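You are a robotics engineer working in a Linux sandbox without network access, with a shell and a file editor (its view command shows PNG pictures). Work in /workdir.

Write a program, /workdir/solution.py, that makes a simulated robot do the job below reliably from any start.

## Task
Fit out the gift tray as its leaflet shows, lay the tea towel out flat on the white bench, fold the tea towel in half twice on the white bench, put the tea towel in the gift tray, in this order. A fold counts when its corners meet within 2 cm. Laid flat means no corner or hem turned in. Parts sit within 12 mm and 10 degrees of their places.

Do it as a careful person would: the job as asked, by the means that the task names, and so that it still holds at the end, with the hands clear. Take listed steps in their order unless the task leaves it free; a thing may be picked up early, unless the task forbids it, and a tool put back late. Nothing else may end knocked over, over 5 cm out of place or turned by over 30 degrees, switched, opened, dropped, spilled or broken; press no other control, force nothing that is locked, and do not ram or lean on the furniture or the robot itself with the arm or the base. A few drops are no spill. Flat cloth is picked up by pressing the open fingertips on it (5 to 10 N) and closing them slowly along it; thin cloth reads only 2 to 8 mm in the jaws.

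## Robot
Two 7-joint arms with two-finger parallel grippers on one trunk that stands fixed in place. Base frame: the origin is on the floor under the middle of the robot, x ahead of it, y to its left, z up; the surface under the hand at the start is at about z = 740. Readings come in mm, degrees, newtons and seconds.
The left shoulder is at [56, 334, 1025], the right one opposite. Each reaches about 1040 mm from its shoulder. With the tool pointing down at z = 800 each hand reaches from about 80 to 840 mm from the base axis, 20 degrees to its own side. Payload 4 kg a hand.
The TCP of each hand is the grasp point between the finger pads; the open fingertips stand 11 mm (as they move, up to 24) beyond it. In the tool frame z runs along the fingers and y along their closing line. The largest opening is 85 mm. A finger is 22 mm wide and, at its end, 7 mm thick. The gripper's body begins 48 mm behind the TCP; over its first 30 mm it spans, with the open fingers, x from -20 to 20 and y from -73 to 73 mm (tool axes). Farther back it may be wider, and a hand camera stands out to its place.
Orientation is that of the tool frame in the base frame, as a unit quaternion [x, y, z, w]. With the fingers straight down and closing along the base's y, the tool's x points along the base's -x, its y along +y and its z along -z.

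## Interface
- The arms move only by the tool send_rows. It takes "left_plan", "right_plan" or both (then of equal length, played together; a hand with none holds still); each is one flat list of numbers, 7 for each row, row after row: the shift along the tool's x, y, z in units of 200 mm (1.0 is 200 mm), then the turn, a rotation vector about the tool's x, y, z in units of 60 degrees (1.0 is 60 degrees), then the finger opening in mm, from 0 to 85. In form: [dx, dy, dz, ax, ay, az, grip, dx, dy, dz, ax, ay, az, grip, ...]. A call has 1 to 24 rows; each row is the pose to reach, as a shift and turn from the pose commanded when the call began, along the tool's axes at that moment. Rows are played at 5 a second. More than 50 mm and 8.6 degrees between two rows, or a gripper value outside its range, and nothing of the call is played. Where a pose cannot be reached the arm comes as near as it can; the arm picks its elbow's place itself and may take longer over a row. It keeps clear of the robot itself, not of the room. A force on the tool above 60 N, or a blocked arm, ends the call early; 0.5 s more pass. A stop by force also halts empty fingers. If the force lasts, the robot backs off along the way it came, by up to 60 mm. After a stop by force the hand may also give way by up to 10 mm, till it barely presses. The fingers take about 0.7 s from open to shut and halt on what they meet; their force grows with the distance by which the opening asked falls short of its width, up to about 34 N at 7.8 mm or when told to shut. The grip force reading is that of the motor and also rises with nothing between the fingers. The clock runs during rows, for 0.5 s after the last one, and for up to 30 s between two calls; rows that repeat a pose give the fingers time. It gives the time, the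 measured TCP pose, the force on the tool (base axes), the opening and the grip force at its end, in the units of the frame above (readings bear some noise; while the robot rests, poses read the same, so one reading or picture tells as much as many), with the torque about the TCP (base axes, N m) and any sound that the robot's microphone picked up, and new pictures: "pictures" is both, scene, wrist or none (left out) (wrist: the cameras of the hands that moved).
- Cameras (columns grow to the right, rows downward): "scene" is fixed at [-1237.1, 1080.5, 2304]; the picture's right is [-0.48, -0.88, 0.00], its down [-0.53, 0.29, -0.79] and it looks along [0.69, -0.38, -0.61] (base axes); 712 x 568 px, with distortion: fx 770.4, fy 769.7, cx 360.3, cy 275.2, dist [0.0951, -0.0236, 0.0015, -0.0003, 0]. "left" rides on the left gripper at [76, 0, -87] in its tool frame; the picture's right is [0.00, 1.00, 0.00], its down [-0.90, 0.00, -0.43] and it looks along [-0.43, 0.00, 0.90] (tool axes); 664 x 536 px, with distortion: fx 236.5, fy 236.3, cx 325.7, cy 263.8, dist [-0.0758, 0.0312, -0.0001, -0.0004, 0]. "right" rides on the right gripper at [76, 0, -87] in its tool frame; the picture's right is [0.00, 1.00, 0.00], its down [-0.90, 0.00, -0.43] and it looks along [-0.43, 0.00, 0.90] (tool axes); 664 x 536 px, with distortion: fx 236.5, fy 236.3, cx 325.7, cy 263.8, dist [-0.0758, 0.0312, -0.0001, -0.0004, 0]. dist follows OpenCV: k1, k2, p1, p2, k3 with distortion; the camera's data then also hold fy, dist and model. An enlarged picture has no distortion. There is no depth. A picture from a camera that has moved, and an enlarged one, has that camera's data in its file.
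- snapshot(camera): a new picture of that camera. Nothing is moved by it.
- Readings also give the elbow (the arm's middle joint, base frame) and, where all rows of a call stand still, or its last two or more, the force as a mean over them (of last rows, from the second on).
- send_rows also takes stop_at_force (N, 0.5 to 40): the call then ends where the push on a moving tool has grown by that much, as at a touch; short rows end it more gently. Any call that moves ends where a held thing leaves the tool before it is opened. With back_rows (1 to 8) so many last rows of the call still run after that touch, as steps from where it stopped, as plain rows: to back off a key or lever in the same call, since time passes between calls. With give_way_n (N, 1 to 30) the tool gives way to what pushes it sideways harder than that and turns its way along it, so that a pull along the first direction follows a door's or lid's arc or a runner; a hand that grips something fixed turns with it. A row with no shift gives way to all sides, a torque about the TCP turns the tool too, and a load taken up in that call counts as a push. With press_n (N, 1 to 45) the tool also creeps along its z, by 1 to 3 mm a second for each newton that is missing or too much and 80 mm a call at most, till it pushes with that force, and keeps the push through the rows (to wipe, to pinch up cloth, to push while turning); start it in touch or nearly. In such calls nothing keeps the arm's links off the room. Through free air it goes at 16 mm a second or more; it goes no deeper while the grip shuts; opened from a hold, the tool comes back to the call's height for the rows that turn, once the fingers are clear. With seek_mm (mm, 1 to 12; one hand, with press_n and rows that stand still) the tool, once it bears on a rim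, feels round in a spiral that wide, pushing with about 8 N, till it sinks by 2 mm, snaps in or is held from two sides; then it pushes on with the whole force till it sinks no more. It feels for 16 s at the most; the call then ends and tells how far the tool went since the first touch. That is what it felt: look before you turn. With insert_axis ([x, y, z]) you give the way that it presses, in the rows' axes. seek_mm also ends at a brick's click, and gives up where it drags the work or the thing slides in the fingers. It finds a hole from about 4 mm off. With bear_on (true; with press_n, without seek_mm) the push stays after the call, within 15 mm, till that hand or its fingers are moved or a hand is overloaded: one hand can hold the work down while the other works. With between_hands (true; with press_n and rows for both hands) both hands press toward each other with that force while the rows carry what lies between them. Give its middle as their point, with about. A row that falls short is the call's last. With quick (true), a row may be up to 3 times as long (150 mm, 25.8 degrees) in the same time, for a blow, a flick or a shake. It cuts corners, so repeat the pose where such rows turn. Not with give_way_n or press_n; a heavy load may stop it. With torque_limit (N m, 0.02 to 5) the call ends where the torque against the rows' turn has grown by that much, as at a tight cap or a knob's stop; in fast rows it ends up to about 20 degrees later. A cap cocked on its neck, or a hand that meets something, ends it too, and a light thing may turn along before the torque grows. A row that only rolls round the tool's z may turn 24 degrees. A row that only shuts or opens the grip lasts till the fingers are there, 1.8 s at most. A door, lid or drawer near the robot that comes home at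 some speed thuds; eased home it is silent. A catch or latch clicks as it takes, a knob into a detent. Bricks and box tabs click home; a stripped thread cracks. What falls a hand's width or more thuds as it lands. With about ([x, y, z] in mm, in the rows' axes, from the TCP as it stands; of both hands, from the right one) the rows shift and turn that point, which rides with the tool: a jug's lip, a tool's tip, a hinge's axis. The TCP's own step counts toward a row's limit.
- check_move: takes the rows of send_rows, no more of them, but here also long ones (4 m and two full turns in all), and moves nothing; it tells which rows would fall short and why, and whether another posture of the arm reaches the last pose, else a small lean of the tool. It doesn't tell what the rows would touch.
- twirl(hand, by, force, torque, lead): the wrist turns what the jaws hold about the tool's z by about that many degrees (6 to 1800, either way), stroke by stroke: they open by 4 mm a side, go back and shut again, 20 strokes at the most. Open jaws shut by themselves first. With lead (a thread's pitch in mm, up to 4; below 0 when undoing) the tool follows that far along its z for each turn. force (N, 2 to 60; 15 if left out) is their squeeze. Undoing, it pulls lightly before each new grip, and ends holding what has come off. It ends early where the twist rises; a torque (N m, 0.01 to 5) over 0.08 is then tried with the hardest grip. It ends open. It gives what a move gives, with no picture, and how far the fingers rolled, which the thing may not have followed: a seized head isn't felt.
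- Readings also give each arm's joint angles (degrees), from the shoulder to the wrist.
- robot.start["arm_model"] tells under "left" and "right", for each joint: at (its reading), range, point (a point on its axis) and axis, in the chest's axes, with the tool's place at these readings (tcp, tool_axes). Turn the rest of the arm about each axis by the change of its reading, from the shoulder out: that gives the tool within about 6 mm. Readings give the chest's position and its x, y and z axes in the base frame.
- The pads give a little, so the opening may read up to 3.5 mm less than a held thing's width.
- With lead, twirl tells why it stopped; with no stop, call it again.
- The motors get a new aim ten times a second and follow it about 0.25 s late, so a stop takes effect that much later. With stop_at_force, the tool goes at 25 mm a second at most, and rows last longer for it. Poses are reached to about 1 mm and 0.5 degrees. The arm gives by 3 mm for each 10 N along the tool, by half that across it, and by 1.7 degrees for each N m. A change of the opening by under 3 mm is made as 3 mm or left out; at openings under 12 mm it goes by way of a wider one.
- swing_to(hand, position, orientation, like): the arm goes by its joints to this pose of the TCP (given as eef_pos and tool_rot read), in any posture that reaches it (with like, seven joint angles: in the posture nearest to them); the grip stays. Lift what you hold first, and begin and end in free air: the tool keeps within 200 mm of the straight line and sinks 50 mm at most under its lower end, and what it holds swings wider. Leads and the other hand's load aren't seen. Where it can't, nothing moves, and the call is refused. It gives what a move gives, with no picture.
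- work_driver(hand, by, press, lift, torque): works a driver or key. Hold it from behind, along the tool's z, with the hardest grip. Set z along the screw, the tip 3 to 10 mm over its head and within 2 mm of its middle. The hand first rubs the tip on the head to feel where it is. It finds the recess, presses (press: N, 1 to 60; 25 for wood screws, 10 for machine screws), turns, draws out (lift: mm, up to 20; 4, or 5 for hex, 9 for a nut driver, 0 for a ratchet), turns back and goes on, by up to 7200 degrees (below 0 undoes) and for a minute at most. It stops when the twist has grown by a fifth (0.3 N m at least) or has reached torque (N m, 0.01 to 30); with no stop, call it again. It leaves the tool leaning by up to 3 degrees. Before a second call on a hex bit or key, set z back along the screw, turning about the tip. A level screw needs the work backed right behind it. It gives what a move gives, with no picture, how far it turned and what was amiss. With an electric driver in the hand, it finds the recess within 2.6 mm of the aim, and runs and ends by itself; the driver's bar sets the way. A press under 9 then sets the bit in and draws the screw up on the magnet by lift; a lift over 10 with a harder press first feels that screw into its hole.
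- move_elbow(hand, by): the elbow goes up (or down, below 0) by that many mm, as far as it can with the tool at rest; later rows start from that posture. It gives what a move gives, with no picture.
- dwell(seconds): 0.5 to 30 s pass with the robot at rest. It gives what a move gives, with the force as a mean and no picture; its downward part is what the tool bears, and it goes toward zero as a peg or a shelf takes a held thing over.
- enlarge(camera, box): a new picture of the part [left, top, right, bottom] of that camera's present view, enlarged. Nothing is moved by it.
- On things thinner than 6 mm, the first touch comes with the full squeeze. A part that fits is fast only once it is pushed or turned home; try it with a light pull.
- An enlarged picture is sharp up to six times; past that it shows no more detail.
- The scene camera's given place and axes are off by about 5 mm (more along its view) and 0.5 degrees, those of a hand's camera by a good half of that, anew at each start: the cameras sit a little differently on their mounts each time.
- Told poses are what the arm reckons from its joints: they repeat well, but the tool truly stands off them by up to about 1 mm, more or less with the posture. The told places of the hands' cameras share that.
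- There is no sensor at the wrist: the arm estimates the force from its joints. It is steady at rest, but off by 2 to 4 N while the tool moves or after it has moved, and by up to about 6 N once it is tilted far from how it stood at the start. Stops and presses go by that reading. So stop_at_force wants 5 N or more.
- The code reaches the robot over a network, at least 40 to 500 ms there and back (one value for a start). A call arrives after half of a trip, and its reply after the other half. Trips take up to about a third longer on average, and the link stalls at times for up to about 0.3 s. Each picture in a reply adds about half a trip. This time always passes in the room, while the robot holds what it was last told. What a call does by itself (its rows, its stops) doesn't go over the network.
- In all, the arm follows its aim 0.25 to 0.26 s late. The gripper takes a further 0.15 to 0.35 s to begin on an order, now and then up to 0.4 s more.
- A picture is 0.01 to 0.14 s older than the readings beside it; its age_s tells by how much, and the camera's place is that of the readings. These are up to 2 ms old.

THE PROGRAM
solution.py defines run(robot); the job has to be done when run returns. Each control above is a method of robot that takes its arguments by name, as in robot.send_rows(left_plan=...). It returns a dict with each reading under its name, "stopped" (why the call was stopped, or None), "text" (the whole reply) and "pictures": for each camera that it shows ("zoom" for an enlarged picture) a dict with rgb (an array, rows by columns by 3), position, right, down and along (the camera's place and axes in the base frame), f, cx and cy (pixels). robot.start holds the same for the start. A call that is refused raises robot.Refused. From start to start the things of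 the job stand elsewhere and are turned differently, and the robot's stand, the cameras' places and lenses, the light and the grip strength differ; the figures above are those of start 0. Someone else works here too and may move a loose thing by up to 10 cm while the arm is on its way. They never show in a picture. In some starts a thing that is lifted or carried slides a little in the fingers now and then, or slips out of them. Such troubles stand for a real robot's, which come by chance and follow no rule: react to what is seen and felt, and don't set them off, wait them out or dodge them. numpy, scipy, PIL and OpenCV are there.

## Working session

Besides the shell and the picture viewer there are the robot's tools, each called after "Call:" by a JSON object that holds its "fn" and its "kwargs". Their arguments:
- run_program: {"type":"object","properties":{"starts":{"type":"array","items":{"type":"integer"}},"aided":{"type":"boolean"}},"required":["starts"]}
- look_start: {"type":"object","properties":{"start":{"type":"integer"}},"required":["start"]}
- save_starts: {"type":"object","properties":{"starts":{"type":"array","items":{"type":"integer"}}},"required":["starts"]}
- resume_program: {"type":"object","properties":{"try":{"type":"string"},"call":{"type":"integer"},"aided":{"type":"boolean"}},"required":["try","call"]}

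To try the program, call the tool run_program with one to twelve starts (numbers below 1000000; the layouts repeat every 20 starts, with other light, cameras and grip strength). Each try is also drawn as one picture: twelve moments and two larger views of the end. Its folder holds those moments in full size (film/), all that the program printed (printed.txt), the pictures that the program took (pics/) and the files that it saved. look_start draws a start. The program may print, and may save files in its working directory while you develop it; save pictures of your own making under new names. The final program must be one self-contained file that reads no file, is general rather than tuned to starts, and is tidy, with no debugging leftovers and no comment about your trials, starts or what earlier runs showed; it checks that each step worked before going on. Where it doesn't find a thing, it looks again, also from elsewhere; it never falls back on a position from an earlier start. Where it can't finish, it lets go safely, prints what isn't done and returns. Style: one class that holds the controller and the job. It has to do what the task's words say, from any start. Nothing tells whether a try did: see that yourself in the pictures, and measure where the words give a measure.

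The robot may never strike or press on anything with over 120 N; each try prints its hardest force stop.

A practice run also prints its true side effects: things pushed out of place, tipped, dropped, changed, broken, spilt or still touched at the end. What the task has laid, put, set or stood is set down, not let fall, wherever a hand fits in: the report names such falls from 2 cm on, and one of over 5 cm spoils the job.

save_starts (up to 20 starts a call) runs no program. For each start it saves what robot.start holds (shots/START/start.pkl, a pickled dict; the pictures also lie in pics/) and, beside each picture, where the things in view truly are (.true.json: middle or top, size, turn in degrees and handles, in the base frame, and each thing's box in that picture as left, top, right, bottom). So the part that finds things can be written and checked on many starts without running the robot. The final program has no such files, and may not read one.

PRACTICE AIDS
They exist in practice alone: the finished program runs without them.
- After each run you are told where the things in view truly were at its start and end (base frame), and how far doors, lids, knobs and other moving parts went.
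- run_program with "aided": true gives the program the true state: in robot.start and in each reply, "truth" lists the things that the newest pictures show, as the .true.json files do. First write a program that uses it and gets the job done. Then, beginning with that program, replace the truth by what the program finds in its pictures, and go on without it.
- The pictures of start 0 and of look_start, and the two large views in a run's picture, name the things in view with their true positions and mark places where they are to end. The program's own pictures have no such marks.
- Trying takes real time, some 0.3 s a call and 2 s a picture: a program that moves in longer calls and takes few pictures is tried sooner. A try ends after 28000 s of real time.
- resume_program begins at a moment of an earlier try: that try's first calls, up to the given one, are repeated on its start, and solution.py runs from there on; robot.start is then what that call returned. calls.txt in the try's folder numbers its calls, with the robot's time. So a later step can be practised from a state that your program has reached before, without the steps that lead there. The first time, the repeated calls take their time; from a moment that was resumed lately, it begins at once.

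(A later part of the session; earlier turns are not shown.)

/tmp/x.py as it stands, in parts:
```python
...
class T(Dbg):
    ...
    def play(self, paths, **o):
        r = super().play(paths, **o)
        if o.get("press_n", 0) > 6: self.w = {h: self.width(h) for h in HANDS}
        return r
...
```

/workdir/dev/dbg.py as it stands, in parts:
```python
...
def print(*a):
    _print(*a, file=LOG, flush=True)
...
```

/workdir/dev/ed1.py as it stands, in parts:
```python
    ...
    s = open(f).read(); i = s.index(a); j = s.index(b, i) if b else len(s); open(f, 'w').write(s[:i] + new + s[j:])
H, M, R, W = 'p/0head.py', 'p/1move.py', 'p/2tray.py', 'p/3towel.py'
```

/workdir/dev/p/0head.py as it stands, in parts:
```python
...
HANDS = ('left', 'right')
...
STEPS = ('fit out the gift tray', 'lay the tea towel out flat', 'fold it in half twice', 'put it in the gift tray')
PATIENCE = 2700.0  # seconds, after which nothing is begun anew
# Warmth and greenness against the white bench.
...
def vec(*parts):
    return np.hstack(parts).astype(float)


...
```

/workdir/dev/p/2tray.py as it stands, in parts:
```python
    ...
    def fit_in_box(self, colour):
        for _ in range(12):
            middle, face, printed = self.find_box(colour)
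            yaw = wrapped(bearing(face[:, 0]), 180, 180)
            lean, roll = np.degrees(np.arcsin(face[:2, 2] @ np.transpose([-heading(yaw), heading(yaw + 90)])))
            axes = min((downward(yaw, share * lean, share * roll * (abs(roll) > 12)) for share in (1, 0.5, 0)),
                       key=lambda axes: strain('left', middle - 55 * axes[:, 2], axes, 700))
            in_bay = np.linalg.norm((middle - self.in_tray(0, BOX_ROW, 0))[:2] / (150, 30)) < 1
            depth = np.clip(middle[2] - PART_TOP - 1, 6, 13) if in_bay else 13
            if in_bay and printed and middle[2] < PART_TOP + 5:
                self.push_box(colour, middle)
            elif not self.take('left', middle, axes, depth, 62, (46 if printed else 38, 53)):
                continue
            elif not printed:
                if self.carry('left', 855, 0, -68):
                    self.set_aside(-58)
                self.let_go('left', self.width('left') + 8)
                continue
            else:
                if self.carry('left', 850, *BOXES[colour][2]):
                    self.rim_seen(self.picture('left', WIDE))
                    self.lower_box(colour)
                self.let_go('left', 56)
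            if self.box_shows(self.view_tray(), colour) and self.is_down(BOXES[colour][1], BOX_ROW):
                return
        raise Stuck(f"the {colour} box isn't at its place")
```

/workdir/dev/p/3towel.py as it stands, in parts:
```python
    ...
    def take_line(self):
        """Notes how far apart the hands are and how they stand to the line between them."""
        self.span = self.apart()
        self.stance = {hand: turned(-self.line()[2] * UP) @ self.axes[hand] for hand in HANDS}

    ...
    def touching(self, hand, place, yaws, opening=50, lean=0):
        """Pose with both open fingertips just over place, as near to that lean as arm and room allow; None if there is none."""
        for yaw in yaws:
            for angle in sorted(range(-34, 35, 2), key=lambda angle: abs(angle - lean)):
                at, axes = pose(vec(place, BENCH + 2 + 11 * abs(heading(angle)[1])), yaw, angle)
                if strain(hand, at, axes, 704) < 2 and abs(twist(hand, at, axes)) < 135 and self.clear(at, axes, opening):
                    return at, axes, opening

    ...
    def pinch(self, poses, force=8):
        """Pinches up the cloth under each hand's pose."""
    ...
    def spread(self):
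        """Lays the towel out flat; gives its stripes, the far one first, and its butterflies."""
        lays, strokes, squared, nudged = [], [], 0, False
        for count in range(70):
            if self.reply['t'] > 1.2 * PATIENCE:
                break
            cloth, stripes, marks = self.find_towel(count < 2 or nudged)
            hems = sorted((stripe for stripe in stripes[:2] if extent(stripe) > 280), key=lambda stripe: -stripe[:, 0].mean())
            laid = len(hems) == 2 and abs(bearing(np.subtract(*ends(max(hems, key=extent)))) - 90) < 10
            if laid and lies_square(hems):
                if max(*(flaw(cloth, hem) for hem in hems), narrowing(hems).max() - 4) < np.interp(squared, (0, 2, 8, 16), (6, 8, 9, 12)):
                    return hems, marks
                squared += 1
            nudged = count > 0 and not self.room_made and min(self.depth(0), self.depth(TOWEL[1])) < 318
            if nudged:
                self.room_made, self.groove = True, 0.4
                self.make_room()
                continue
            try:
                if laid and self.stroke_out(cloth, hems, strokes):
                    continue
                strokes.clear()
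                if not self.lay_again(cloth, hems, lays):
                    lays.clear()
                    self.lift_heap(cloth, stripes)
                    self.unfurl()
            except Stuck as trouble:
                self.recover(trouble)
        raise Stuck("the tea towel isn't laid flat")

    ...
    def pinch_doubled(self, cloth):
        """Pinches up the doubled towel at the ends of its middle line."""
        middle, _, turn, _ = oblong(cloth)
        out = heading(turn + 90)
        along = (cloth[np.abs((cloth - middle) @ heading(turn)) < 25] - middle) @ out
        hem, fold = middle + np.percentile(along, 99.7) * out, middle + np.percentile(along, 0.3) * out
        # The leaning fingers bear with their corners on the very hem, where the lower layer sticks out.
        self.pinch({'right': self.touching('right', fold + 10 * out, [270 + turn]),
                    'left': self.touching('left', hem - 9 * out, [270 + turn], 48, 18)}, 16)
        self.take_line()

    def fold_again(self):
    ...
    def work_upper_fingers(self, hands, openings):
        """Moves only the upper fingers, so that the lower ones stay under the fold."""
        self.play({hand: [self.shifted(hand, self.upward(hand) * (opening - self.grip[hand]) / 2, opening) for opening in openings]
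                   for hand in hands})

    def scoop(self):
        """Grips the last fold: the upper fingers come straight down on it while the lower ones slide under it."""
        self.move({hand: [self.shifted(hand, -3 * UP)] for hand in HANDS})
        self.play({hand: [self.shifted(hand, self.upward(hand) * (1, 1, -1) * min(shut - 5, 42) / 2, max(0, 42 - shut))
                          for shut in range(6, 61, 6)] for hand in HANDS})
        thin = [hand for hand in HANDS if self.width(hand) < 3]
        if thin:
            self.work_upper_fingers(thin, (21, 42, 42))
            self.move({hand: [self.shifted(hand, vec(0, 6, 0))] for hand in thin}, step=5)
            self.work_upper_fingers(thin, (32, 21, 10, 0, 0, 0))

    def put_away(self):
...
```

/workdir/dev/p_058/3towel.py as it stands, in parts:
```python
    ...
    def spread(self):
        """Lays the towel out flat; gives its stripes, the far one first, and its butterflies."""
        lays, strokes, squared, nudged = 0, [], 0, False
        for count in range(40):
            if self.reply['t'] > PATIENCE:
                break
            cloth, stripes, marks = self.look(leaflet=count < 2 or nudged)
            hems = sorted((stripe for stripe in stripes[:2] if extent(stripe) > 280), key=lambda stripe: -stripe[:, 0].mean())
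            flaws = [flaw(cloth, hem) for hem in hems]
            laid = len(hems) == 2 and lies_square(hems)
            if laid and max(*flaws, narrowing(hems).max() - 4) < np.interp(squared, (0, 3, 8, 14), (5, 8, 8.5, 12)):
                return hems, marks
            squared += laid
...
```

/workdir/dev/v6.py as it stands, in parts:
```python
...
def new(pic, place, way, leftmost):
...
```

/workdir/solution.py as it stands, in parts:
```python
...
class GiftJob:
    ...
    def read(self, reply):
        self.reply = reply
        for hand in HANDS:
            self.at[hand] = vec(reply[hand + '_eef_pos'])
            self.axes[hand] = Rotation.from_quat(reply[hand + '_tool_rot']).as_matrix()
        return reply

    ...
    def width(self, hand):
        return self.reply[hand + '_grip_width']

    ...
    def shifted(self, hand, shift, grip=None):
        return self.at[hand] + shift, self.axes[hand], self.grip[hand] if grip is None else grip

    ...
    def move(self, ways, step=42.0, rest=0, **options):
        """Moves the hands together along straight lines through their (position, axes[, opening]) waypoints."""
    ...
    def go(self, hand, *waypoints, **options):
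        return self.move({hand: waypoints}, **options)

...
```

```bash
cd /workdir/runs; for d in 059_* 06[01]_*; do grep -h "FOLD1\|TRIAL\|FOLD2" $d/log.txt | cut -c1-95 | tr '\n' ' ' | sed 's/FOLD1/\nFOLD1/g' | sed "s/^/$d /" | grep TRIAL; done | cut -c5-200; python3 - <<'EOF'
import re,glob
from PIL import Image, ImageDraw
items=[]
for s,ts in ((201,(1387,1978,2917)),(208,(1721,)),(209,(1530,2026))):
    L=[l.split() for l in open(f'062_start{s}/calls.txt')]
    pics=[l for l in L if l[-1] in('enlarge','snapshot')]
    fs=sorted([f for f in glob.glob(f'062_start{s}/pics/*.png') if '/000_' not in f],key=lambda f:int(re.findall(r'(\d+)_\w+.png',f)[0]))
    print(s,len(pics),len(fs))
    for t in ts:
        k=max(i for i,l in enumerate(pics) if float(l[1])<=t+0.6)
        items.append((s,t,fs[k-2],fs[k]))
W=Image.new('RGB',(2000,1290))
for i,(s,t,a,b) in enumerate(items):
    for j,f in enumerate((a,b)):
        im=Image.open(f); im.thumbnail((500,430)); ImageDraw.Draw(im).text((5,5),f'{s} {t}',fill='red'); W.paste(im,((i%2*2+j)*500,i//2*430))
W.save('/tmp/a.png')
EOF
```

```text
start120 FOLD1 t860 true [-2,7] [-3,5] #393 TRIAL 0 (32, 20, 18) drawn [14,12] laps [7,4] true [284,300] [9,3] [-7,-1] w 7.2>2.1  #402 TRIAL 1 (32, 20, 18) drawn [50,32] laps [-8,3] true [277,282]
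start121 FOLD1 t506 true [-4,7] [-6,4] #234 TRIAL 0 (48, 26, 18) drawn [16,30] laps [3,14] true [258,273] [-2,3] [-17,2] w 6.9>4.8  #243 TRIAL 1 (40, 14, 11) drawn [16,50] laps [-8,-8] true [272,2
start121 FOLD1 t1097 true [1,-2] [3,5] #480 TRIAL 0 (48, 26, 11) drawn [12,12] laps [5,8] true [280,291] [3,-1] [-8,-3] w 7.6>2.4  #489 TRIAL 1 (48, 14, 18) drawn [32,14] laps [6,-8] true [258,275
start122 FOLD1 t549 true [-7,8] [-6,2] #260 TRIAL 0 (40, 20, 11) drawn [16,18] laps [10,6] true [276,289] [7,-2] [-6,2] w 2.3>2.3  #269 TRIAL 1 (40, 14, 18) drawn [30,34] laps [16,5] true [242,260
start122 FOLD1 t1058 true [-3,8] [1,7] #485 TRIAL 0 (48, 26, 11) drawn [18,28] laps [3,14] true [263,282] [-2,8] [-21,-6] w 3.6>3.1  #494 TRIAL 1 (40, 20, 18) drawn [26,24] laps [2,13] true [256,2
start123 FOLD1 t557 true [-7,7] [-7,4] #239 TRIAL 0 (40, 14, 11) drawn [20,18] laps [-1,6] true [271,272] [-9,6] [-10,3] w 8.8>2.8  #248 TRIAL 1 (40, 14, 11) drawn [30,50] laps [0,-8] true [275,28
start124 FOLD1 t534 true [-3,5] [-6,2] #228 TRIAL 0 (48, 20, 11) drawn [16,20] laps [2,3] true [272,280] [0,4] [-8,2] w 4.3>4.3 OK #237 TRIAL 1 (40, 26, 18) drawn [34,20] laps [16,2] true [251,277
start124 FOLD1 t1585 true [0,13] [0,8] #660 TRIAL 0 (32, 26, 11) drawn [20,14] laps [-1,1] true [273,272] [0,13] [1,5] w 2.7>2.7  #669 TRIAL 1 (48, 14, 11) drawn [22,30] laps [0,12] true [253,265]
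start125 FOLD1 t647 true [-2,6] [-5,9] #311 TRIAL 0 (48, 14, 18) drawn [14,18] laps [5,3] true [276,278] [-2,6] [-4,10] w 4.2>4.2 OK #320 TRIAL 1 (32, 20, 11) drawn [12,18] laps [6,3] true [278,27
start126 FOLD1 t548 true [2,13] [3,3] #256 TRIAL 0 (40, 20, 18) drawn [16,14] laps [4,5] true [275,276] [4,13] [3,2] w 4.4>4.0 OK #265 TRIAL 1 (48, 14, 11) drawn [36,32] laps [3,4] true [239,237] 
start126 FOLD1 t981 true [9,-3] [9,-1] #449 TRIAL 0 (32, 20, 18) drawn [14,12] laps [18,6] true [275,292] [19,-6] [2,-2] w 2.1>1.7  #458 TRIAL 1 (40, 26, 18) drawn [18,28] laps [9,9] true [255,277
start127 FOLD1 t1163 true [2,8] [2,9] #526 TRIAL 0 (40, 14, 18) drawn [16,16] laps [1,-8] true [278,278] [3,7] [3,9] w 2.9>2.5  #535 TRIAL 1 (40, 14, 11) drawn [18,14] laps [1,-8] true [280,279] [
start129 FOLD1 t616 true [10,-17] [12,5] #264 TRIAL 0 (40, 26, 11) drawn [18,16] laps [4,0] true [277,293] [23,-19] [8,5] w 2.3>2.3  #277 TRIAL 1 (32, 20, 18) drawn [34,40] laps [26,1] true [186,2
start130 FOLD1 t552 true [-4,9] [0,10] #259 TRIAL 0 (48, 14, 18) drawn [16,12] laps [4,2] true [278,276] [-3,7] [-1,9] w 4.4>4.4 OK #268 TRIAL 1 (32, 26, 11) drawn [18,14] laps [5,2] true [277,275
start130 FOLD1 t1695 true [-3,6] [-13,35] #766 TRIAL 0 (48, 26, 11) drawn [32,20] laps [14,4] true [249,272] [14,-5] [-12,35] w 5.9>3.3  #775 TRIAL 1 (48, 26, 18) drawn [26,36] laps [13,4] true [2
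start136 FOLD1 t508 true [-4,-4] [-6,-1] #235 TRIAL 0 (32, 14, 11) drawn [14,18] laps [-1,15] true [278,299] [2,-4] [-19,-4] w 1.9>1.9  #244 TRIAL 1 (48, 20, 18) drawn [12,36] laps [-8,18] true [2
start142 FOLD1 t497 true [-2,6] [-6,5] #225 TRIAL 9 tip [169,317] drawn [14,22] laps [1,4] true [272,276] [-2,7] [-6,6] w 3.5>3.5 r 3. FOLD2 #235 t541 back 18 worst 13 stack [[0,11],[0,13],[1,1]] 
start142 FOLD1 t885 true [-2,6] [-8,10] #378 TRIAL 13 tip [172,311] drawn [16,24] laps [6,6] true [269,276] [-2,4] [-9,9] w 3.2>2.8 r 3 FOLD2 #388 t928 back 0 worst 17 stack [[2,16],[3,16],[-1,0]]
start148 FOLD1 t576 true [-4,7] [-4,6] #289 TRIAL 13 tip [169,316] drawn [14,20] laps [0,4] true [278,278] [-4,7] [-4,6] w 8.0>4.4 r 4 FOLD2 #299 t615 back 18 worst 11 stack [[1,11],[0,12],[0,5]] 
start148 FOLD1 t1377 true [2,9] [16,-10] #685 TRIAL 11 tip [171,316] drawn [50,10] laps [-8,-4] true [276,260] [0,9] [15,-11] w 6.0>4.1  FOLD2 #695 t1417 back 12 worst 28 stack [[20,16],[4,21],[19
start149 FOLD1 t533 true [-3,6] [-3,14] #244 TRIAL 11 tip [165,313] drawn [14,50] laps [0,-8] true [272,275] [-2,6] [-5,11] w 3.9>3.9 r FOLD2 #254 t576 back 18 worst 17 stack [[1,8],[0,11],[-5,3]]
start149 FOLD1 t1209 true [8,-3] [3,-2] #520 TRIAL 9 tip [166,312] drawn [16,12] laps [3,-8] true [276,279] [6,-2] [3,-1] w 3.6>3.6 r 3 FOLD2 #530 t1253 back 0 worst 13 stack [[0,12],[-3,12],[4,3]
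start149 FOLD1 t1712 true [3,-6] [3,5] #720 TRIAL 13 tip [173,309] drawn [16,18] laps [4,-2] true [269,274] [8,-7] [3,5] w 2.3>2.3 r 3 FOLD2 #730 t1755 back 12 worst 133 stack [[-87,-31],[-106,78]
start151 FOLD1 t487 true [-4,4] [-7,5] #226 TRIAL 9 tip [170,313] drawn [14,30] laps [2,-8] true [264,273] [-3,3] [-12,3] w 6.9>6.4 r  FOLD2 #236 t526 back 12 worst 25 stack [[1,6],[-2,8],[6,-16]]
start151 FOLD1 t1405 true [-2,4] [-2,6] #613 TRIAL 13 tip [176,312] drawn [14,12] laps [0,1] true [277,278] [-1,3] [-2,6] w 3.9>3.9 r 4 FOLD2 #623 t1447 back 0 worst 9 stack [[1,6],[1,9],[-4,2]] z
start151 FOLD1 t1854 true [4,-2] [-4,9] #807 TRIAL 9 tip [178,315] drawn [50,50] laps [-8,-8] true [277,282] [3,-2] [-2,9] w 4.4>3.9 r  FOLD2 #815 t1890 back 18 worst 15 stack [[4,8],[4,12],[0,5]]
start152 FOLD1 t452 true [-1,3] [-3,5] #227 TRIAL 11 tip [170,313] drawn [12,18] laps [2,1] true [276,278] [0,2] [-2,5] w 4.5>4.5 r 4. FOLD2 #237 t491 back 18 worst 9 stack [[2,7],[-4,9],[-2,1]] z
start152 FOLD1 t1266 true [-1,11] [-1,7] #578 TRIAL 9 tip [172,317] drawn [50,50] laps [-8,-8] true [276,274] [-3,13] [-1,7] w 4.8>4.5 r FOLD2 #588 t1302 back 0 worst 9 stack [[5,2],[0,8],[1,1]] z
start152 FOLD1 t1561 true [4,10] [2,9] #714 TRIAL 13 tip [163,314] drawn [12,14] laps [1,1] true [276,279] [5,10] [2,8] w 3.2>3.2 r 4. FOLD2 #724 t1601 back 12 worst 136 stack [[-67,-11],[-108,66]
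start153 FOLD1 t600 true [10,10] [4,8] #254 TRIAL 9 tip [170,319] drawn [22,10] laps [3,1] true [272,276] [9,10] [5,9] w 4.7>4.7 r 3.1 FOLD2 #264 t644 back 0 worst 31 stack [[20,24],[19,27],[18,21
start153 FOLD1 t1040 true [3,5] [19,-11] #429 TRIAL 9 tip [171,319] drawn [16,10] laps [5,-8] true [278,263] [2,7] [17,-13] w 3.6>3.6 r  FOLD2 #439 t1083 back 0 worst 21 stack [[10,5],[-11,3],[6,4
start153 FOLD1 t1996 true [-6,12] [-25,20] #823 TRIAL 9 tip [173,316] drawn [12,32] laps [1,5] true [244,265] [-2,10] [-23,23] w 6.8>3.9 r FOLD2 #833 t2041 back 0 worst 32 stack [[7,10],[3,13],[-1
start156 FOLD1 t770 true [-3,2] [-7,4] #345 TRIAL 9 tip [160,320] drawn [14,16] laps [-8,-1] true [273,278] [-2,2] [-7,4] w 6.5>3.6 r  FOLD2 #355 t808 back 18 worst 10 stack [[0,10],[0,14],[-1,5]]
start156 FOLD1 t1264 true [-4,5] [-6,3] #555 TRIAL 11 tip [165,318] drawn [14,16] laps [-8,-8] true [274,278] [-2,4] [-6,3] w 8.8>2.9 r FOLD2 #565 t1307 back 0 worst 115 stack [[-109,-21],[-103,54
start157 FOLD1 t580 true [-4,7] [-4,8] #255 TRIAL 11 tip [175,318] drawn [14,20] laps [1,-8] true [275,277] [-3,8] [-5,7] w 3.6>3.6 r  FOLD2 #265 t627 back 18 worst 15 stack [[-2,3],[-3,14],[-1,0]
start157 FOLD1 t1584 true [-5,10] [-4,13] #655 TRIAL 9 tip [176,317] drawn [50,50] laps [-8,-8] true [275,275] [-3,9] [-3,14] w 3.6>3.6 r FOLD2 #665 t1625 back 18 worst 16 stack [[6,15],[3,17],[-7
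start158 FOLD1 t597 true [3,10] [-1,-2] #272 TRIAL 11 tip [173,318] drawn [18,14] laps [2,-3] true [273,278] [3,10] [-2,-1] w 3.2>3.2 r FOLD2 #282 t635 back 18 worst 12 stack [[4,12],[-2,15],[2,7]
start158 FOLD1 t1375 true [4,-3] [4,6] #638 TRIAL 13 tip [173,313] drawn [16,16] laps [6,2] true [275,276] [6,-2] [5,6] w 2.9>2.9 r 3. FOLD2 #649 t1419 back 18 worst 41 stack [[-7,26],[17,-8],[16,
start159 FOLD1 t547 true [-1,8] [-1,9] #248 TRIAL 11 tip [170,315] drawn [14,16] laps [3,-1] true [277,277] [-2,8] [-2,9] w 3.7>3.7 r  FOLD2 #258 t591 back 18 worst 13 stack [[3,12],[0,15],[4,3]] 
start159 FOLD1 t1187 true [6,11] [6,8] #512 TRIAL 9 tip [171,320] drawn [30,14] laps [2,-8] true [264,266] [5,11] [3,9] w 6.4>3.9 r 3. FOLD2 #522 t1234 back 18 worst 33 stack [[18,28],[20,29],[3,2
start160 FOLD1 t360 true [4,5] [2,1] #137 TRIAL w 4.4 r 4.1 FOLD2 #149 t416 worst 9 stack [[4,9],[2,11],[5,5]] z [1,1,1,4] top 15 seen 4 excess [1,3] jut [ 
start160 FOLD1 t863 true [4,10] [2,11] #319 TRIAL w 5.3 r 3.6 FOLD2 #331 t919 worst 12 stack [[9,8],[7,8],[0,1]] z [1,1,7,12] top 15 seen 6 excess [1,3] jut  
start161 FOLD1 t365 true [4,19] [-5,3] #165 TRIAL w 4.4 r 3.2 FOLD2 #178 t411 worst 14 stack [[4,8],[-2,13],[2,-1]] z [1,2,3,6] top 16 seen 9 excess [4,7] ju 
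start162 FOLD1 t415 true [2,3] [-7,5] #181 TRIAL w 4.7 r 3.7 FOLD2 #193 t461 worst 14 stack [[4,11],[-1,14],[2,2]] z [1,1,2,10] top 15 seen 8 excess [0,3] j 
start162 FOLD1 t803 true [2,9] [1,9] #345 TRIAL w 4.0 r 4.0 FOLD2 #357 t848 worst 12 stack [[6,11],[2,16],[0,8]] z [1,1,5,10] top 15 seen 5 excess [2,5] ju 
start163 FOLD1 t840 true [-2,6] [-6,3] #337 TRIAL w 3.6 r 4.8 FOLD2 #349 t893 worst 13 stack [[-4,13],[-4,14],[-4,5]] z [1,1,2,8] top 15 seen 7 excess [-1,5] 
start164 FOLD1 t310 true [-6,10] [-8,7] #139 TRIAL w 3.6 r 5.3 FOLD2 #151 t357 worst 26 stack [[20,12],[25,14],[26,-4]] z [1,1,2,6] top 28 seen 14 excess [-4, 
start165 FOLD1 t327 true [-4,6] [-7,11] #133 TRIAL w 3.5 r 3.5 FOLD2 #145 t382 worst 11 stack [[1,8],[-3,11],[-7,1]] z [1,2,2,6] top 15 seen 7 excess [0,5] ju 
start167 FOLD1 t354 true [3,5] [-2,7] #141 TRIAL w 4.1 r 3.1 FOLD2 #154 t406 worst 12 stack [[2,9],[-4,13],[-10,3]] z [1,2,3,6] top 26 seen 7 excess [4,5] j 
start168 FOLD1 t535 true [0,11] [-14,11] #212 TRIAL w 4.1 r 4.1 FOLD2 #224 t590 worst 24 stack [[3,9],[2,13],[3,-7]] z [1,1,8,22] top 22 seen 13 excess [1,5] j 
start170 FOLD1 t470 true [-3,12] [-6,7] #183 TRIAL w 3.9 r 3.6 FOLD2 #195 t523 worst 12 stack [[9,7],[3,11],[2,0]] z [2,6,7,9] top 15 seen 7 excess [2,5] jut  
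start172 FOLD1 t602 true [9,2] [7,7] #234 TRIAL w 2.9 r 3.6 FOLD2 #244 t650 worst 165 stack [[-159,-34],[-153,83],[-6,7]] z [1,1,4,1] top 48 seen 56 excess 
start177 FOLD1 t432 true [6,6] [3,11] #185 TRIAL w 4.0 r 4.0 FOLD2 #197 t479 worst 9 stack [[8,5],[2,10],[0,5]] z [1,2,6,8] top 14 seen 4 excess [3,3] jut [ 
201 174 174
208 157 157
209 164 164
```

View /tmp/a.png

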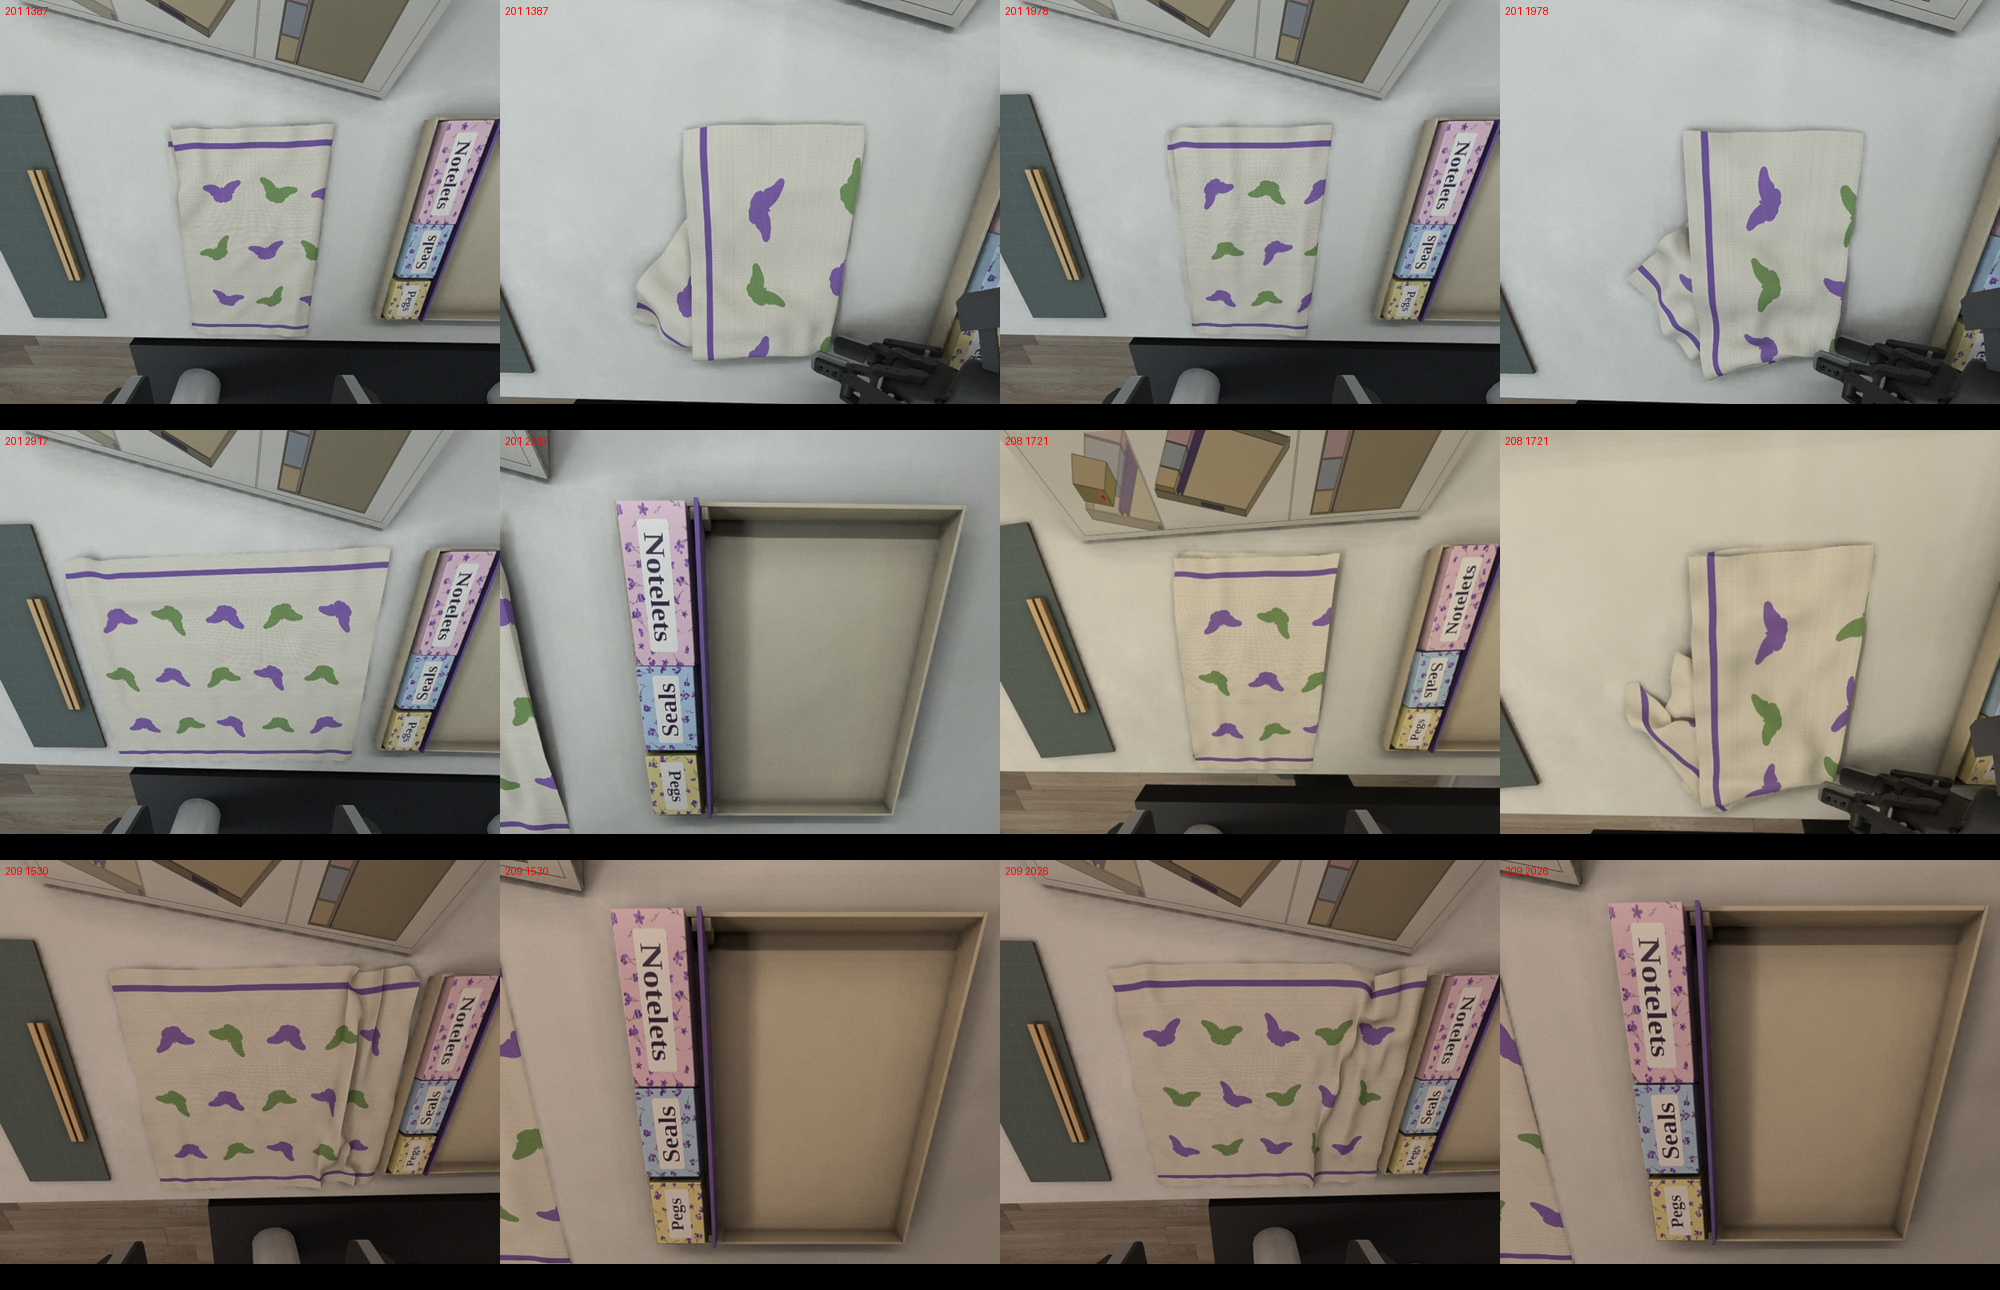

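```bash
cd /workdir/dev; cat > e1.py <<'EOF'
def rep(f, a, b):
    s = open(f).read(); assert s.count(a) == 1, (f, a, s.count(a)); open(f, 'w').write(s.replace(a, b))
W = 'p/3towel.py'
rep(W, """        self.pinch({'right': self.touching('right', fold + 10 * out, [270 + turn]),
                    'left': self.touching('left', hem - 9 * out, [270 + turn], 48, 18)}, 16)
        self.take_line()
""", """        at_hem = self.touching('left', hem - 9 * out, [270 + turn], 48, 18)
        self.pinch({'right': self.touching('right', fold + 10 * out, [270 + turn]), 'left': at_hem}, 16)
        if self.width('left') < 3.35:
            # So thin a pinch holds the upper layer alone. That is laid back a little short, which bares the lower one.
            at, axes, _ = at_hem
            self.go('left', (at - vec(7 * out, 0) - 3 * axes[:, 2], axes), step=10, rest=1)
            self.play({'left': [self.shifted('left', 0, opening) for opening in (0, 0, 0, 0, 12, 24, 36, 48, 48, 48, 48)]}, press_n=6)
            self.pinch({'left': at_hem}, 16)
        self.take_line()
""")
rep(W, """        thin = [hand for hand in HANDS if self.width(hand) < 3]
        if thin:
            self.work_upper_fingers(thin, (21, 42, 42))
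            self.move({hand: [self.shifted(hand, vec(0, 6, 0))] for hand in thin}, step=5)
            self.work_upper_fingers(thin, (32, 21, 10, 0, 0, 0))
""", """        for least in (3, 2.6):
            thin = [hand for hand in HANDS if self.width(hand) < least]
            if thin:
                self.work_upper_fingers(thin, (21, 42, 42))
                self.move({hand: [self.shifted(hand, vec(0, 6, 0))] for hand in thin}, step=5)
                self.work_upper_fingers(thin, (32, 21, 10, 0, 0, 0))
""")
rep(W, "> 1.2 * PATIENCE:", "> PATIENCE:")
rep('p/0head.py', "PATIENCE = 2700.0", "PATIENCE = 3000.0")
rep('p/2tray.py', "(46 if printed else 38, 53)", "(45 if printed else 38, 53)")
EOF
python3 e1.py; cat t74.py | head -70; cat fbase.py g10.py > /tmp/x.py; ./mk.sh /tmp/x.py; timeout 60 python3 t74.py 2>&1 | tail -12; cat p/*.py > ../solution.py; python3 -m pyflakes ../solution.py
```

```text
from fake import *
import itertools
G=load()
def marks(j,c,n=5): return [j.spot(c[0]+dx,c[1]+dy)[:2] for dx in (-80,0,80) for dy in (160,80,0,-80,-160)[:n]]
import builtins
for n,((tx,ty,depth),keep) in enumerate(itertools.product(LAYOUTS+((380,-130,400),(480,-130,400),(480,-130,340),(480,-80,400),(430,20,318),(380,20,340)),HANDS[:1])):
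    r=Fake(); j=G['X'](r); j.rng=np.random.default_rng(n)
    j.tray=vec(tx,ty); j.edge,j.side,j.board,j.foot=tx-199,ty+135,470,vec(0,depth)
    for h in HANDS: j.swing(h,*PARKED[h])
    r.truth=[dict(name='tea towel',centre=[0,0,0],own_corners=[[530,260,1040],[500,0,1200],[560,0,1100],[530,0,1350]],lies_open=.3,top_z=0,tilt=0,yaw=0)]; j.robot.take(dict(truth=r.truth))
    ap=(299,370) if keep=='right' else (299,205)
    tri=np.array([(70,35),(70,535),ap]); pts=raster((200,300),(200,290),2).reshape(-1,2); pts=pts[[cv2.pointPolygonTest(np.float32(tri),tuple(map(float,p)),False)>0 for p in pts[:]]]
    k=vec(70,35) if keep=='right' else vec(70,535); d=unit(k-ap); nn=heading(bearing(d)+90); nn*=-np.sign(nn[0])
    st=np.array([ap+d*s+nn*(18+w) for s in range(0,400,2) for w in (-3,0,3)])
    O=j.spot(0,0)[:2]; X=min(depth-160,184)
    def half(l,far=True):
        c,s=flat(j,(X,245)); s[far]=rect(j,(X+(138.5 if far else -138.5),245),(6,l)); return c,s
    q=[(rect(j,(200,260),(150,150)),[]),(pts+O,[st+O]),flat(j,(160,240),l=390),half(400),half(415),half(400,False),flat(j,(X,245))]
    x1=min(172,depth-166); x2=np.clip(depth-190,135,200); stage=[0]
    def look(hand='left',leaflet=False):
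        if hand=='left' and not j.holding('right'): j.park('right')
        j.go(hand,(*reaching(hand,j.spot(159,225-70*(hand=='right'),330-40*(hand=='right')),180),85)); 
        f=sys._getframe(1); who=f.f_code.co_name
        if who=='bring_in_reach': return None,None,marks(j,(X,245+j.drag))
        if who=='doubled':
            stage[0]+=1
            if stage[0]>1: return rect(j,(x2,215),(216,156)),[rect(j,(x2,275-15*(stage[0]%2==0)),(216,6))],[]
            return rect(j,(x1,220),(313,220)),[rect(j,(x1+k*138,210),(6,226)) for k in (-1,1)],marks(j,(x1,90),2)
        j.last=(*(q.pop(0) if len(q)>1 else q[0]),marks(j,(X,245))); return j.last
    j.look=look; j.z=dict(a=0,b=0); cnt=[0]
    def lit():
        j.park('right'); cnt[0]+=1; c=j.tray-j.spot(0,0)[:2]
        return rect(j,c+(0,-35),(216,156)),[rect(j,c+(0,25-15*(cnt[0]%2)),(216,6))]
    j.check_stowed=lit
    j.look=look; j.measure_bench=lambda:0; j.view_tray=lambda:0; j.survey=lambda:0; j.fetch=lambda:0
    def picture(hand,box=None): return dict(position=j.at[hand]+j.axes[hand]@CAMERA)
    j.picture=picture; j.width=lambda h:max(3.5-(h=='right')*(n%2),j.reply[h+'_grip_width']); j.w=dict(left=3,right=3); G['tints']=lambda *a:np.zeros((3,3,3))
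    di=[20,5,5,5,5,5,5,5,5]; G['pinched_layers']=lambda *a:np.array([[18,18],[di.pop(0),0]]); j.worst=lambda o=0:20; G['towel_in']=lambda *a:(rect(j,(x2,200),(216,160)),[rect(j,(x2,262),(216,6))],[])
    def ht(pic,place,way,lm):
        h='left' if way>0 else 'right'; z=j.tip(h)[2]-(380 if h=='left' else 470); return vec(place,z) if z<1077 else None
    G['hanging_tip']=ht
    def note(e): print('NOTE',e)
    j.note=note
    j.lowest_point=lambda h:G['GiftJob'].lowest_point(j,h)
    st0=j.stroke
    def st1(p,d,force=5): j.drag=list(d.values())[0][1]; st0(p,d,force)
    j.stroke=st1
    gaps={}; ups={}; play=j.play
    def pl(paths,**o):
        if len(paths)==2:
            for (a,A,_),(b,B,_) in zip(paths['left'],paths['right']):
                s=np.linspace(100,310,8)[:,None]; g=np.linalg.norm((a-s*A[:,2])[:,None]-(b-s*B[:,2]),axis=-1).min(); w=r.where()
                if g<152: gaps[w]=int(min(gaps.get(w,999),g))
                U=SHOULDER['left']+np.linspace(0,1,20)[:,None]*posture('left',a,A)[1]; g=np.linalg.norm(U[:,None]-(b-np.linspace(60,310,14)[:,None]*B[:,2]),axis=-1).min()
                if g<100: ups[w]=int(min(ups.get(w,999),g))
        return play(paths,**o)
    j.play=pl
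    try: j.fold_and_stow()
    except G['Stuck'] as e: print('STUCK',e)
    j.shake_out(); j.give_up()
    print(tx,ty,depth,keep,int(r.r['t']),len(q),*[(k,v) for k,v in r.bad.items() if 'lowest' not in k[0] and 'look' not in k[0]],gaps,'UP',ups)
STUCK once more
380 -130 400 left 370 1 (('unfurl:1292', 'l'), (24, -34, [399, 357, 1083])) (('travel:648', 'l'), (15, 38, [486, 103, 905])) (('shake_out:1286', 'l'), (23, 50, [485, -230, 962])) {} UP {'fold_once:1386': 93}
STUCK once more
480 -130 400 left 384 1 (('shake_out:1286', 'l'), (18, 43, [581, -226, 962])) {} UP {}
STUCK once more
480 -130 340 left 375 1 (('travel:648', 'l'), (16, 37, [533, 104, 906])) (('shake_out:1286', 'l'), (18, 43, [581, -226, 962])) {} UP {}
STUCK once more
480 -80 400 left 387 1 (('shake_out:1286', 'l'), (21, 41, [582, -178, 962])) {} UP {}
STUCK once more
430 20 318 left 402 1 (('unfurl:1292', 'l'), (15, -52, [437, 427, 1142])) {} UP {'put_away:1465': 79, 'put_away:1466': 83}
STUCK once more
380 20 340 left 412 1 (('unfurl:1292', 'l'), (21, -46, [398, 432, 1083])) {} UP {'bring_in_reach:1372': 83, 'fold_once:1386': 99, 'put_away:1465': 72, 'put_away:1466': 79}
python3.13: No module named pyflakes
```

```bash
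cd /workdir/dev; sed -i 's/PATIENCE = 3000.0/PATIENCE = 3200.0/' p/0head.py; sed 's/max(3.5-(h==/max(3.2-(h==/' t74.py > t75.py; ./mk.sh /tmp/x.py; timeout 60 python3 t75.py 2>&1 | grep -v "^ *$" | tail -14 | cut -c1-220; cat p/*.py > ../solution.py; cp ../solution.py sol_065.py; python3 -c "
import ast;ast.parse(open('../solution.py').read())"; diff sol_062.py ../solution.py
```

```text
STUCK once more
480 20 345 left 424 1 (('smooth:1279', 'r'), (18, -45, [597, 212, 842])) (('shake_out:1286', 'l'), (27, 37, [585, -82, 963])) {} UP {'put_away:1465': 68, 'put_away:1466': 72}
STUCK once more
380 -130 400 left 382 1 (('unfurl:1292', 'l'), (24, -34, [399, 357, 1083])) (('travel:648', 'l'), (15, 38, [486, 103, 905])) (('shake_out:1286', 'l'), (23, 50, [485, -230, 962])) {} UP {'fold_once:1386': 93}
STUCK once more
480 -130 400 left 396 1 (('shake_out:1286', 'l'), (18, 43, [581, -226, 962])) {} UP {}
STUCK once more
480 -130 340 left 387 1 (('travel:648', 'l'), (16, 37, [533, 104, 906])) (('shake_out:1286', 'l'), (18, 43, [581, -226, 962])) {} UP {}
STUCK once more
480 -80 400 left 399 1 (('shake_out:1286', 'l'), (21, 41, [582, -178, 962])) {} UP {}
STUCK once more
430 20 318 left 414 1 (('unfurl:1292', 'l'), (15, -52, [437, 427, 1142])) {} UP {'put_away:1465': 79, 'put_away:1466': 83}
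STUCK once more
380 20 340 left 425 1 (('unfurl:1292', 'l'), (21, -46, [398, 432, 1083])) {} UP {'bring_in_reach:1372': 83, 'fold_once:1386': 99, 'put_away:1465': 72, 'put_away:1466': 79}
29c29,31
< BOX_ROW, BOX_GRIP = 104.5, 33.0
---
> BOX_ROW = 104.5
> # Openings that hold a box by its width or its height without crushing it, and the divider by its edges.
> BOX_GRIPS, EDGE_GRIP = (44.0, 35.0), 33.0
39c41
< PATIENCE = 2700.0  # seconds, after which nothing is begun anew
---
> PATIENCE = 3200.0  # seconds, after which nothing is begun anew
574c576
<         return self.grip[hand] in (0, BOX_GRIP) and self.width(hand) > self.grip[hand] + 0.8
---
>         return self.grip[hand] in (0, EDGE_GRIP, *BOX_GRIPS) and self.width(hand) > self.grip[hand] + 0.8
747,748c749,753
<             self.play({hand: [self.shifted(hand, 0, BOX_GRIP * (widths[0] > BOX_GRIP))] * 3})
<             if widths[0] < self.width(hand) < widths[1]:
---
>             for grip in BOX_GRIPS if widths[0] > EDGE_GRIP else (0,):
>                 self.play({hand: [self.shifted(hand, 0, grip)] * 4})
>                 if self.holding(hand):
>                     break
>             if self.holding(hand) and widths[0] < self.width(hand) < widths[1]:
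779c784
<         self.play({'left': [self.shifted('left', 0, opening) for opening in [54] * 6 + [49, 44, BOX_GRIP, BOX_GRIP]]}, press_n=7)
---
>         self.play({'left': [self.shifted('left', 0, opening) for opening in [54] * 6 + [49, 44, EDGE_GRIP, EDGE_GRIP]]}, press_n=7)
902c907
<             elif not self.take('left', middle, axes, depth, 62, (46 if printed else 38, 53)):
---
>             elif not self.take('left', middle, axes, depth, 62, (45 if printed else 38, 53)):
1332c1337
<             if self.reply['t'] > 1.2 * PATIENCE:
---
>             if self.reply['t'] > PATIENCE:
1406,1407c1411,1418
<         self.pinch({'right': self.touching('right', fold + 10 * out, [270 + turn]),
<                     'left': self.touching('left', hem - 9 * out, [270 + turn], 48, 18)}, 16)
---
>         at_hem = self.touching('left', hem - 9 * out, [270 + turn], 48, 18)
>         self.pinch({'right': self.touching('right', fold + 10 * out, [270 + turn]), 'left': at_hem}, 16)
>         if self.width('left') < 3.35:
>             # So thin a pinch holds the upper layer alone. That is laid back a little short, which bares the lower one.
>             at, axes, _ = at_hem
>             self.go('left', (at - vec(7 * out, 0) - 3 * axes[:, 2], axes), step=10, rest=1)
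>             self.play({'left': [self.shifted('left', 0, opening) for opening in (0, 0, 0, 0, 12, 24, 36, 48, 48, 48, 48)]}, press_n=6)
>             self.pinch({'left': at_hem}, 16)
1444,1448c1455,1460
<         thin = [hand for hand in HANDS if self.width(hand) < 3]
<         if thin:
<             self.work_upper_fingers(thin, (21, 42, 42))
<             self.move({hand: [self.shifted(hand, vec(0, 6, 0))] for hand in thin}, step=5)
<             self.work_upper_fingers(thin, (32, 21, 10, 0, 0, 0))
---
>         for least in (3, 2.6):
>             thin = [hand for hand in HANDS if self.width(hand) < least]
>             if thin:
>                 self.work_upper_fingers(thin, (21, 42, 42))
>                 self.move({hand: [self.shifted(hand, vec(0, 6, 0))] for hand in thin}, step=5)
>                 self.work_upper_fingers(thin, (32, 21, 10, 0, 0, 0))
```

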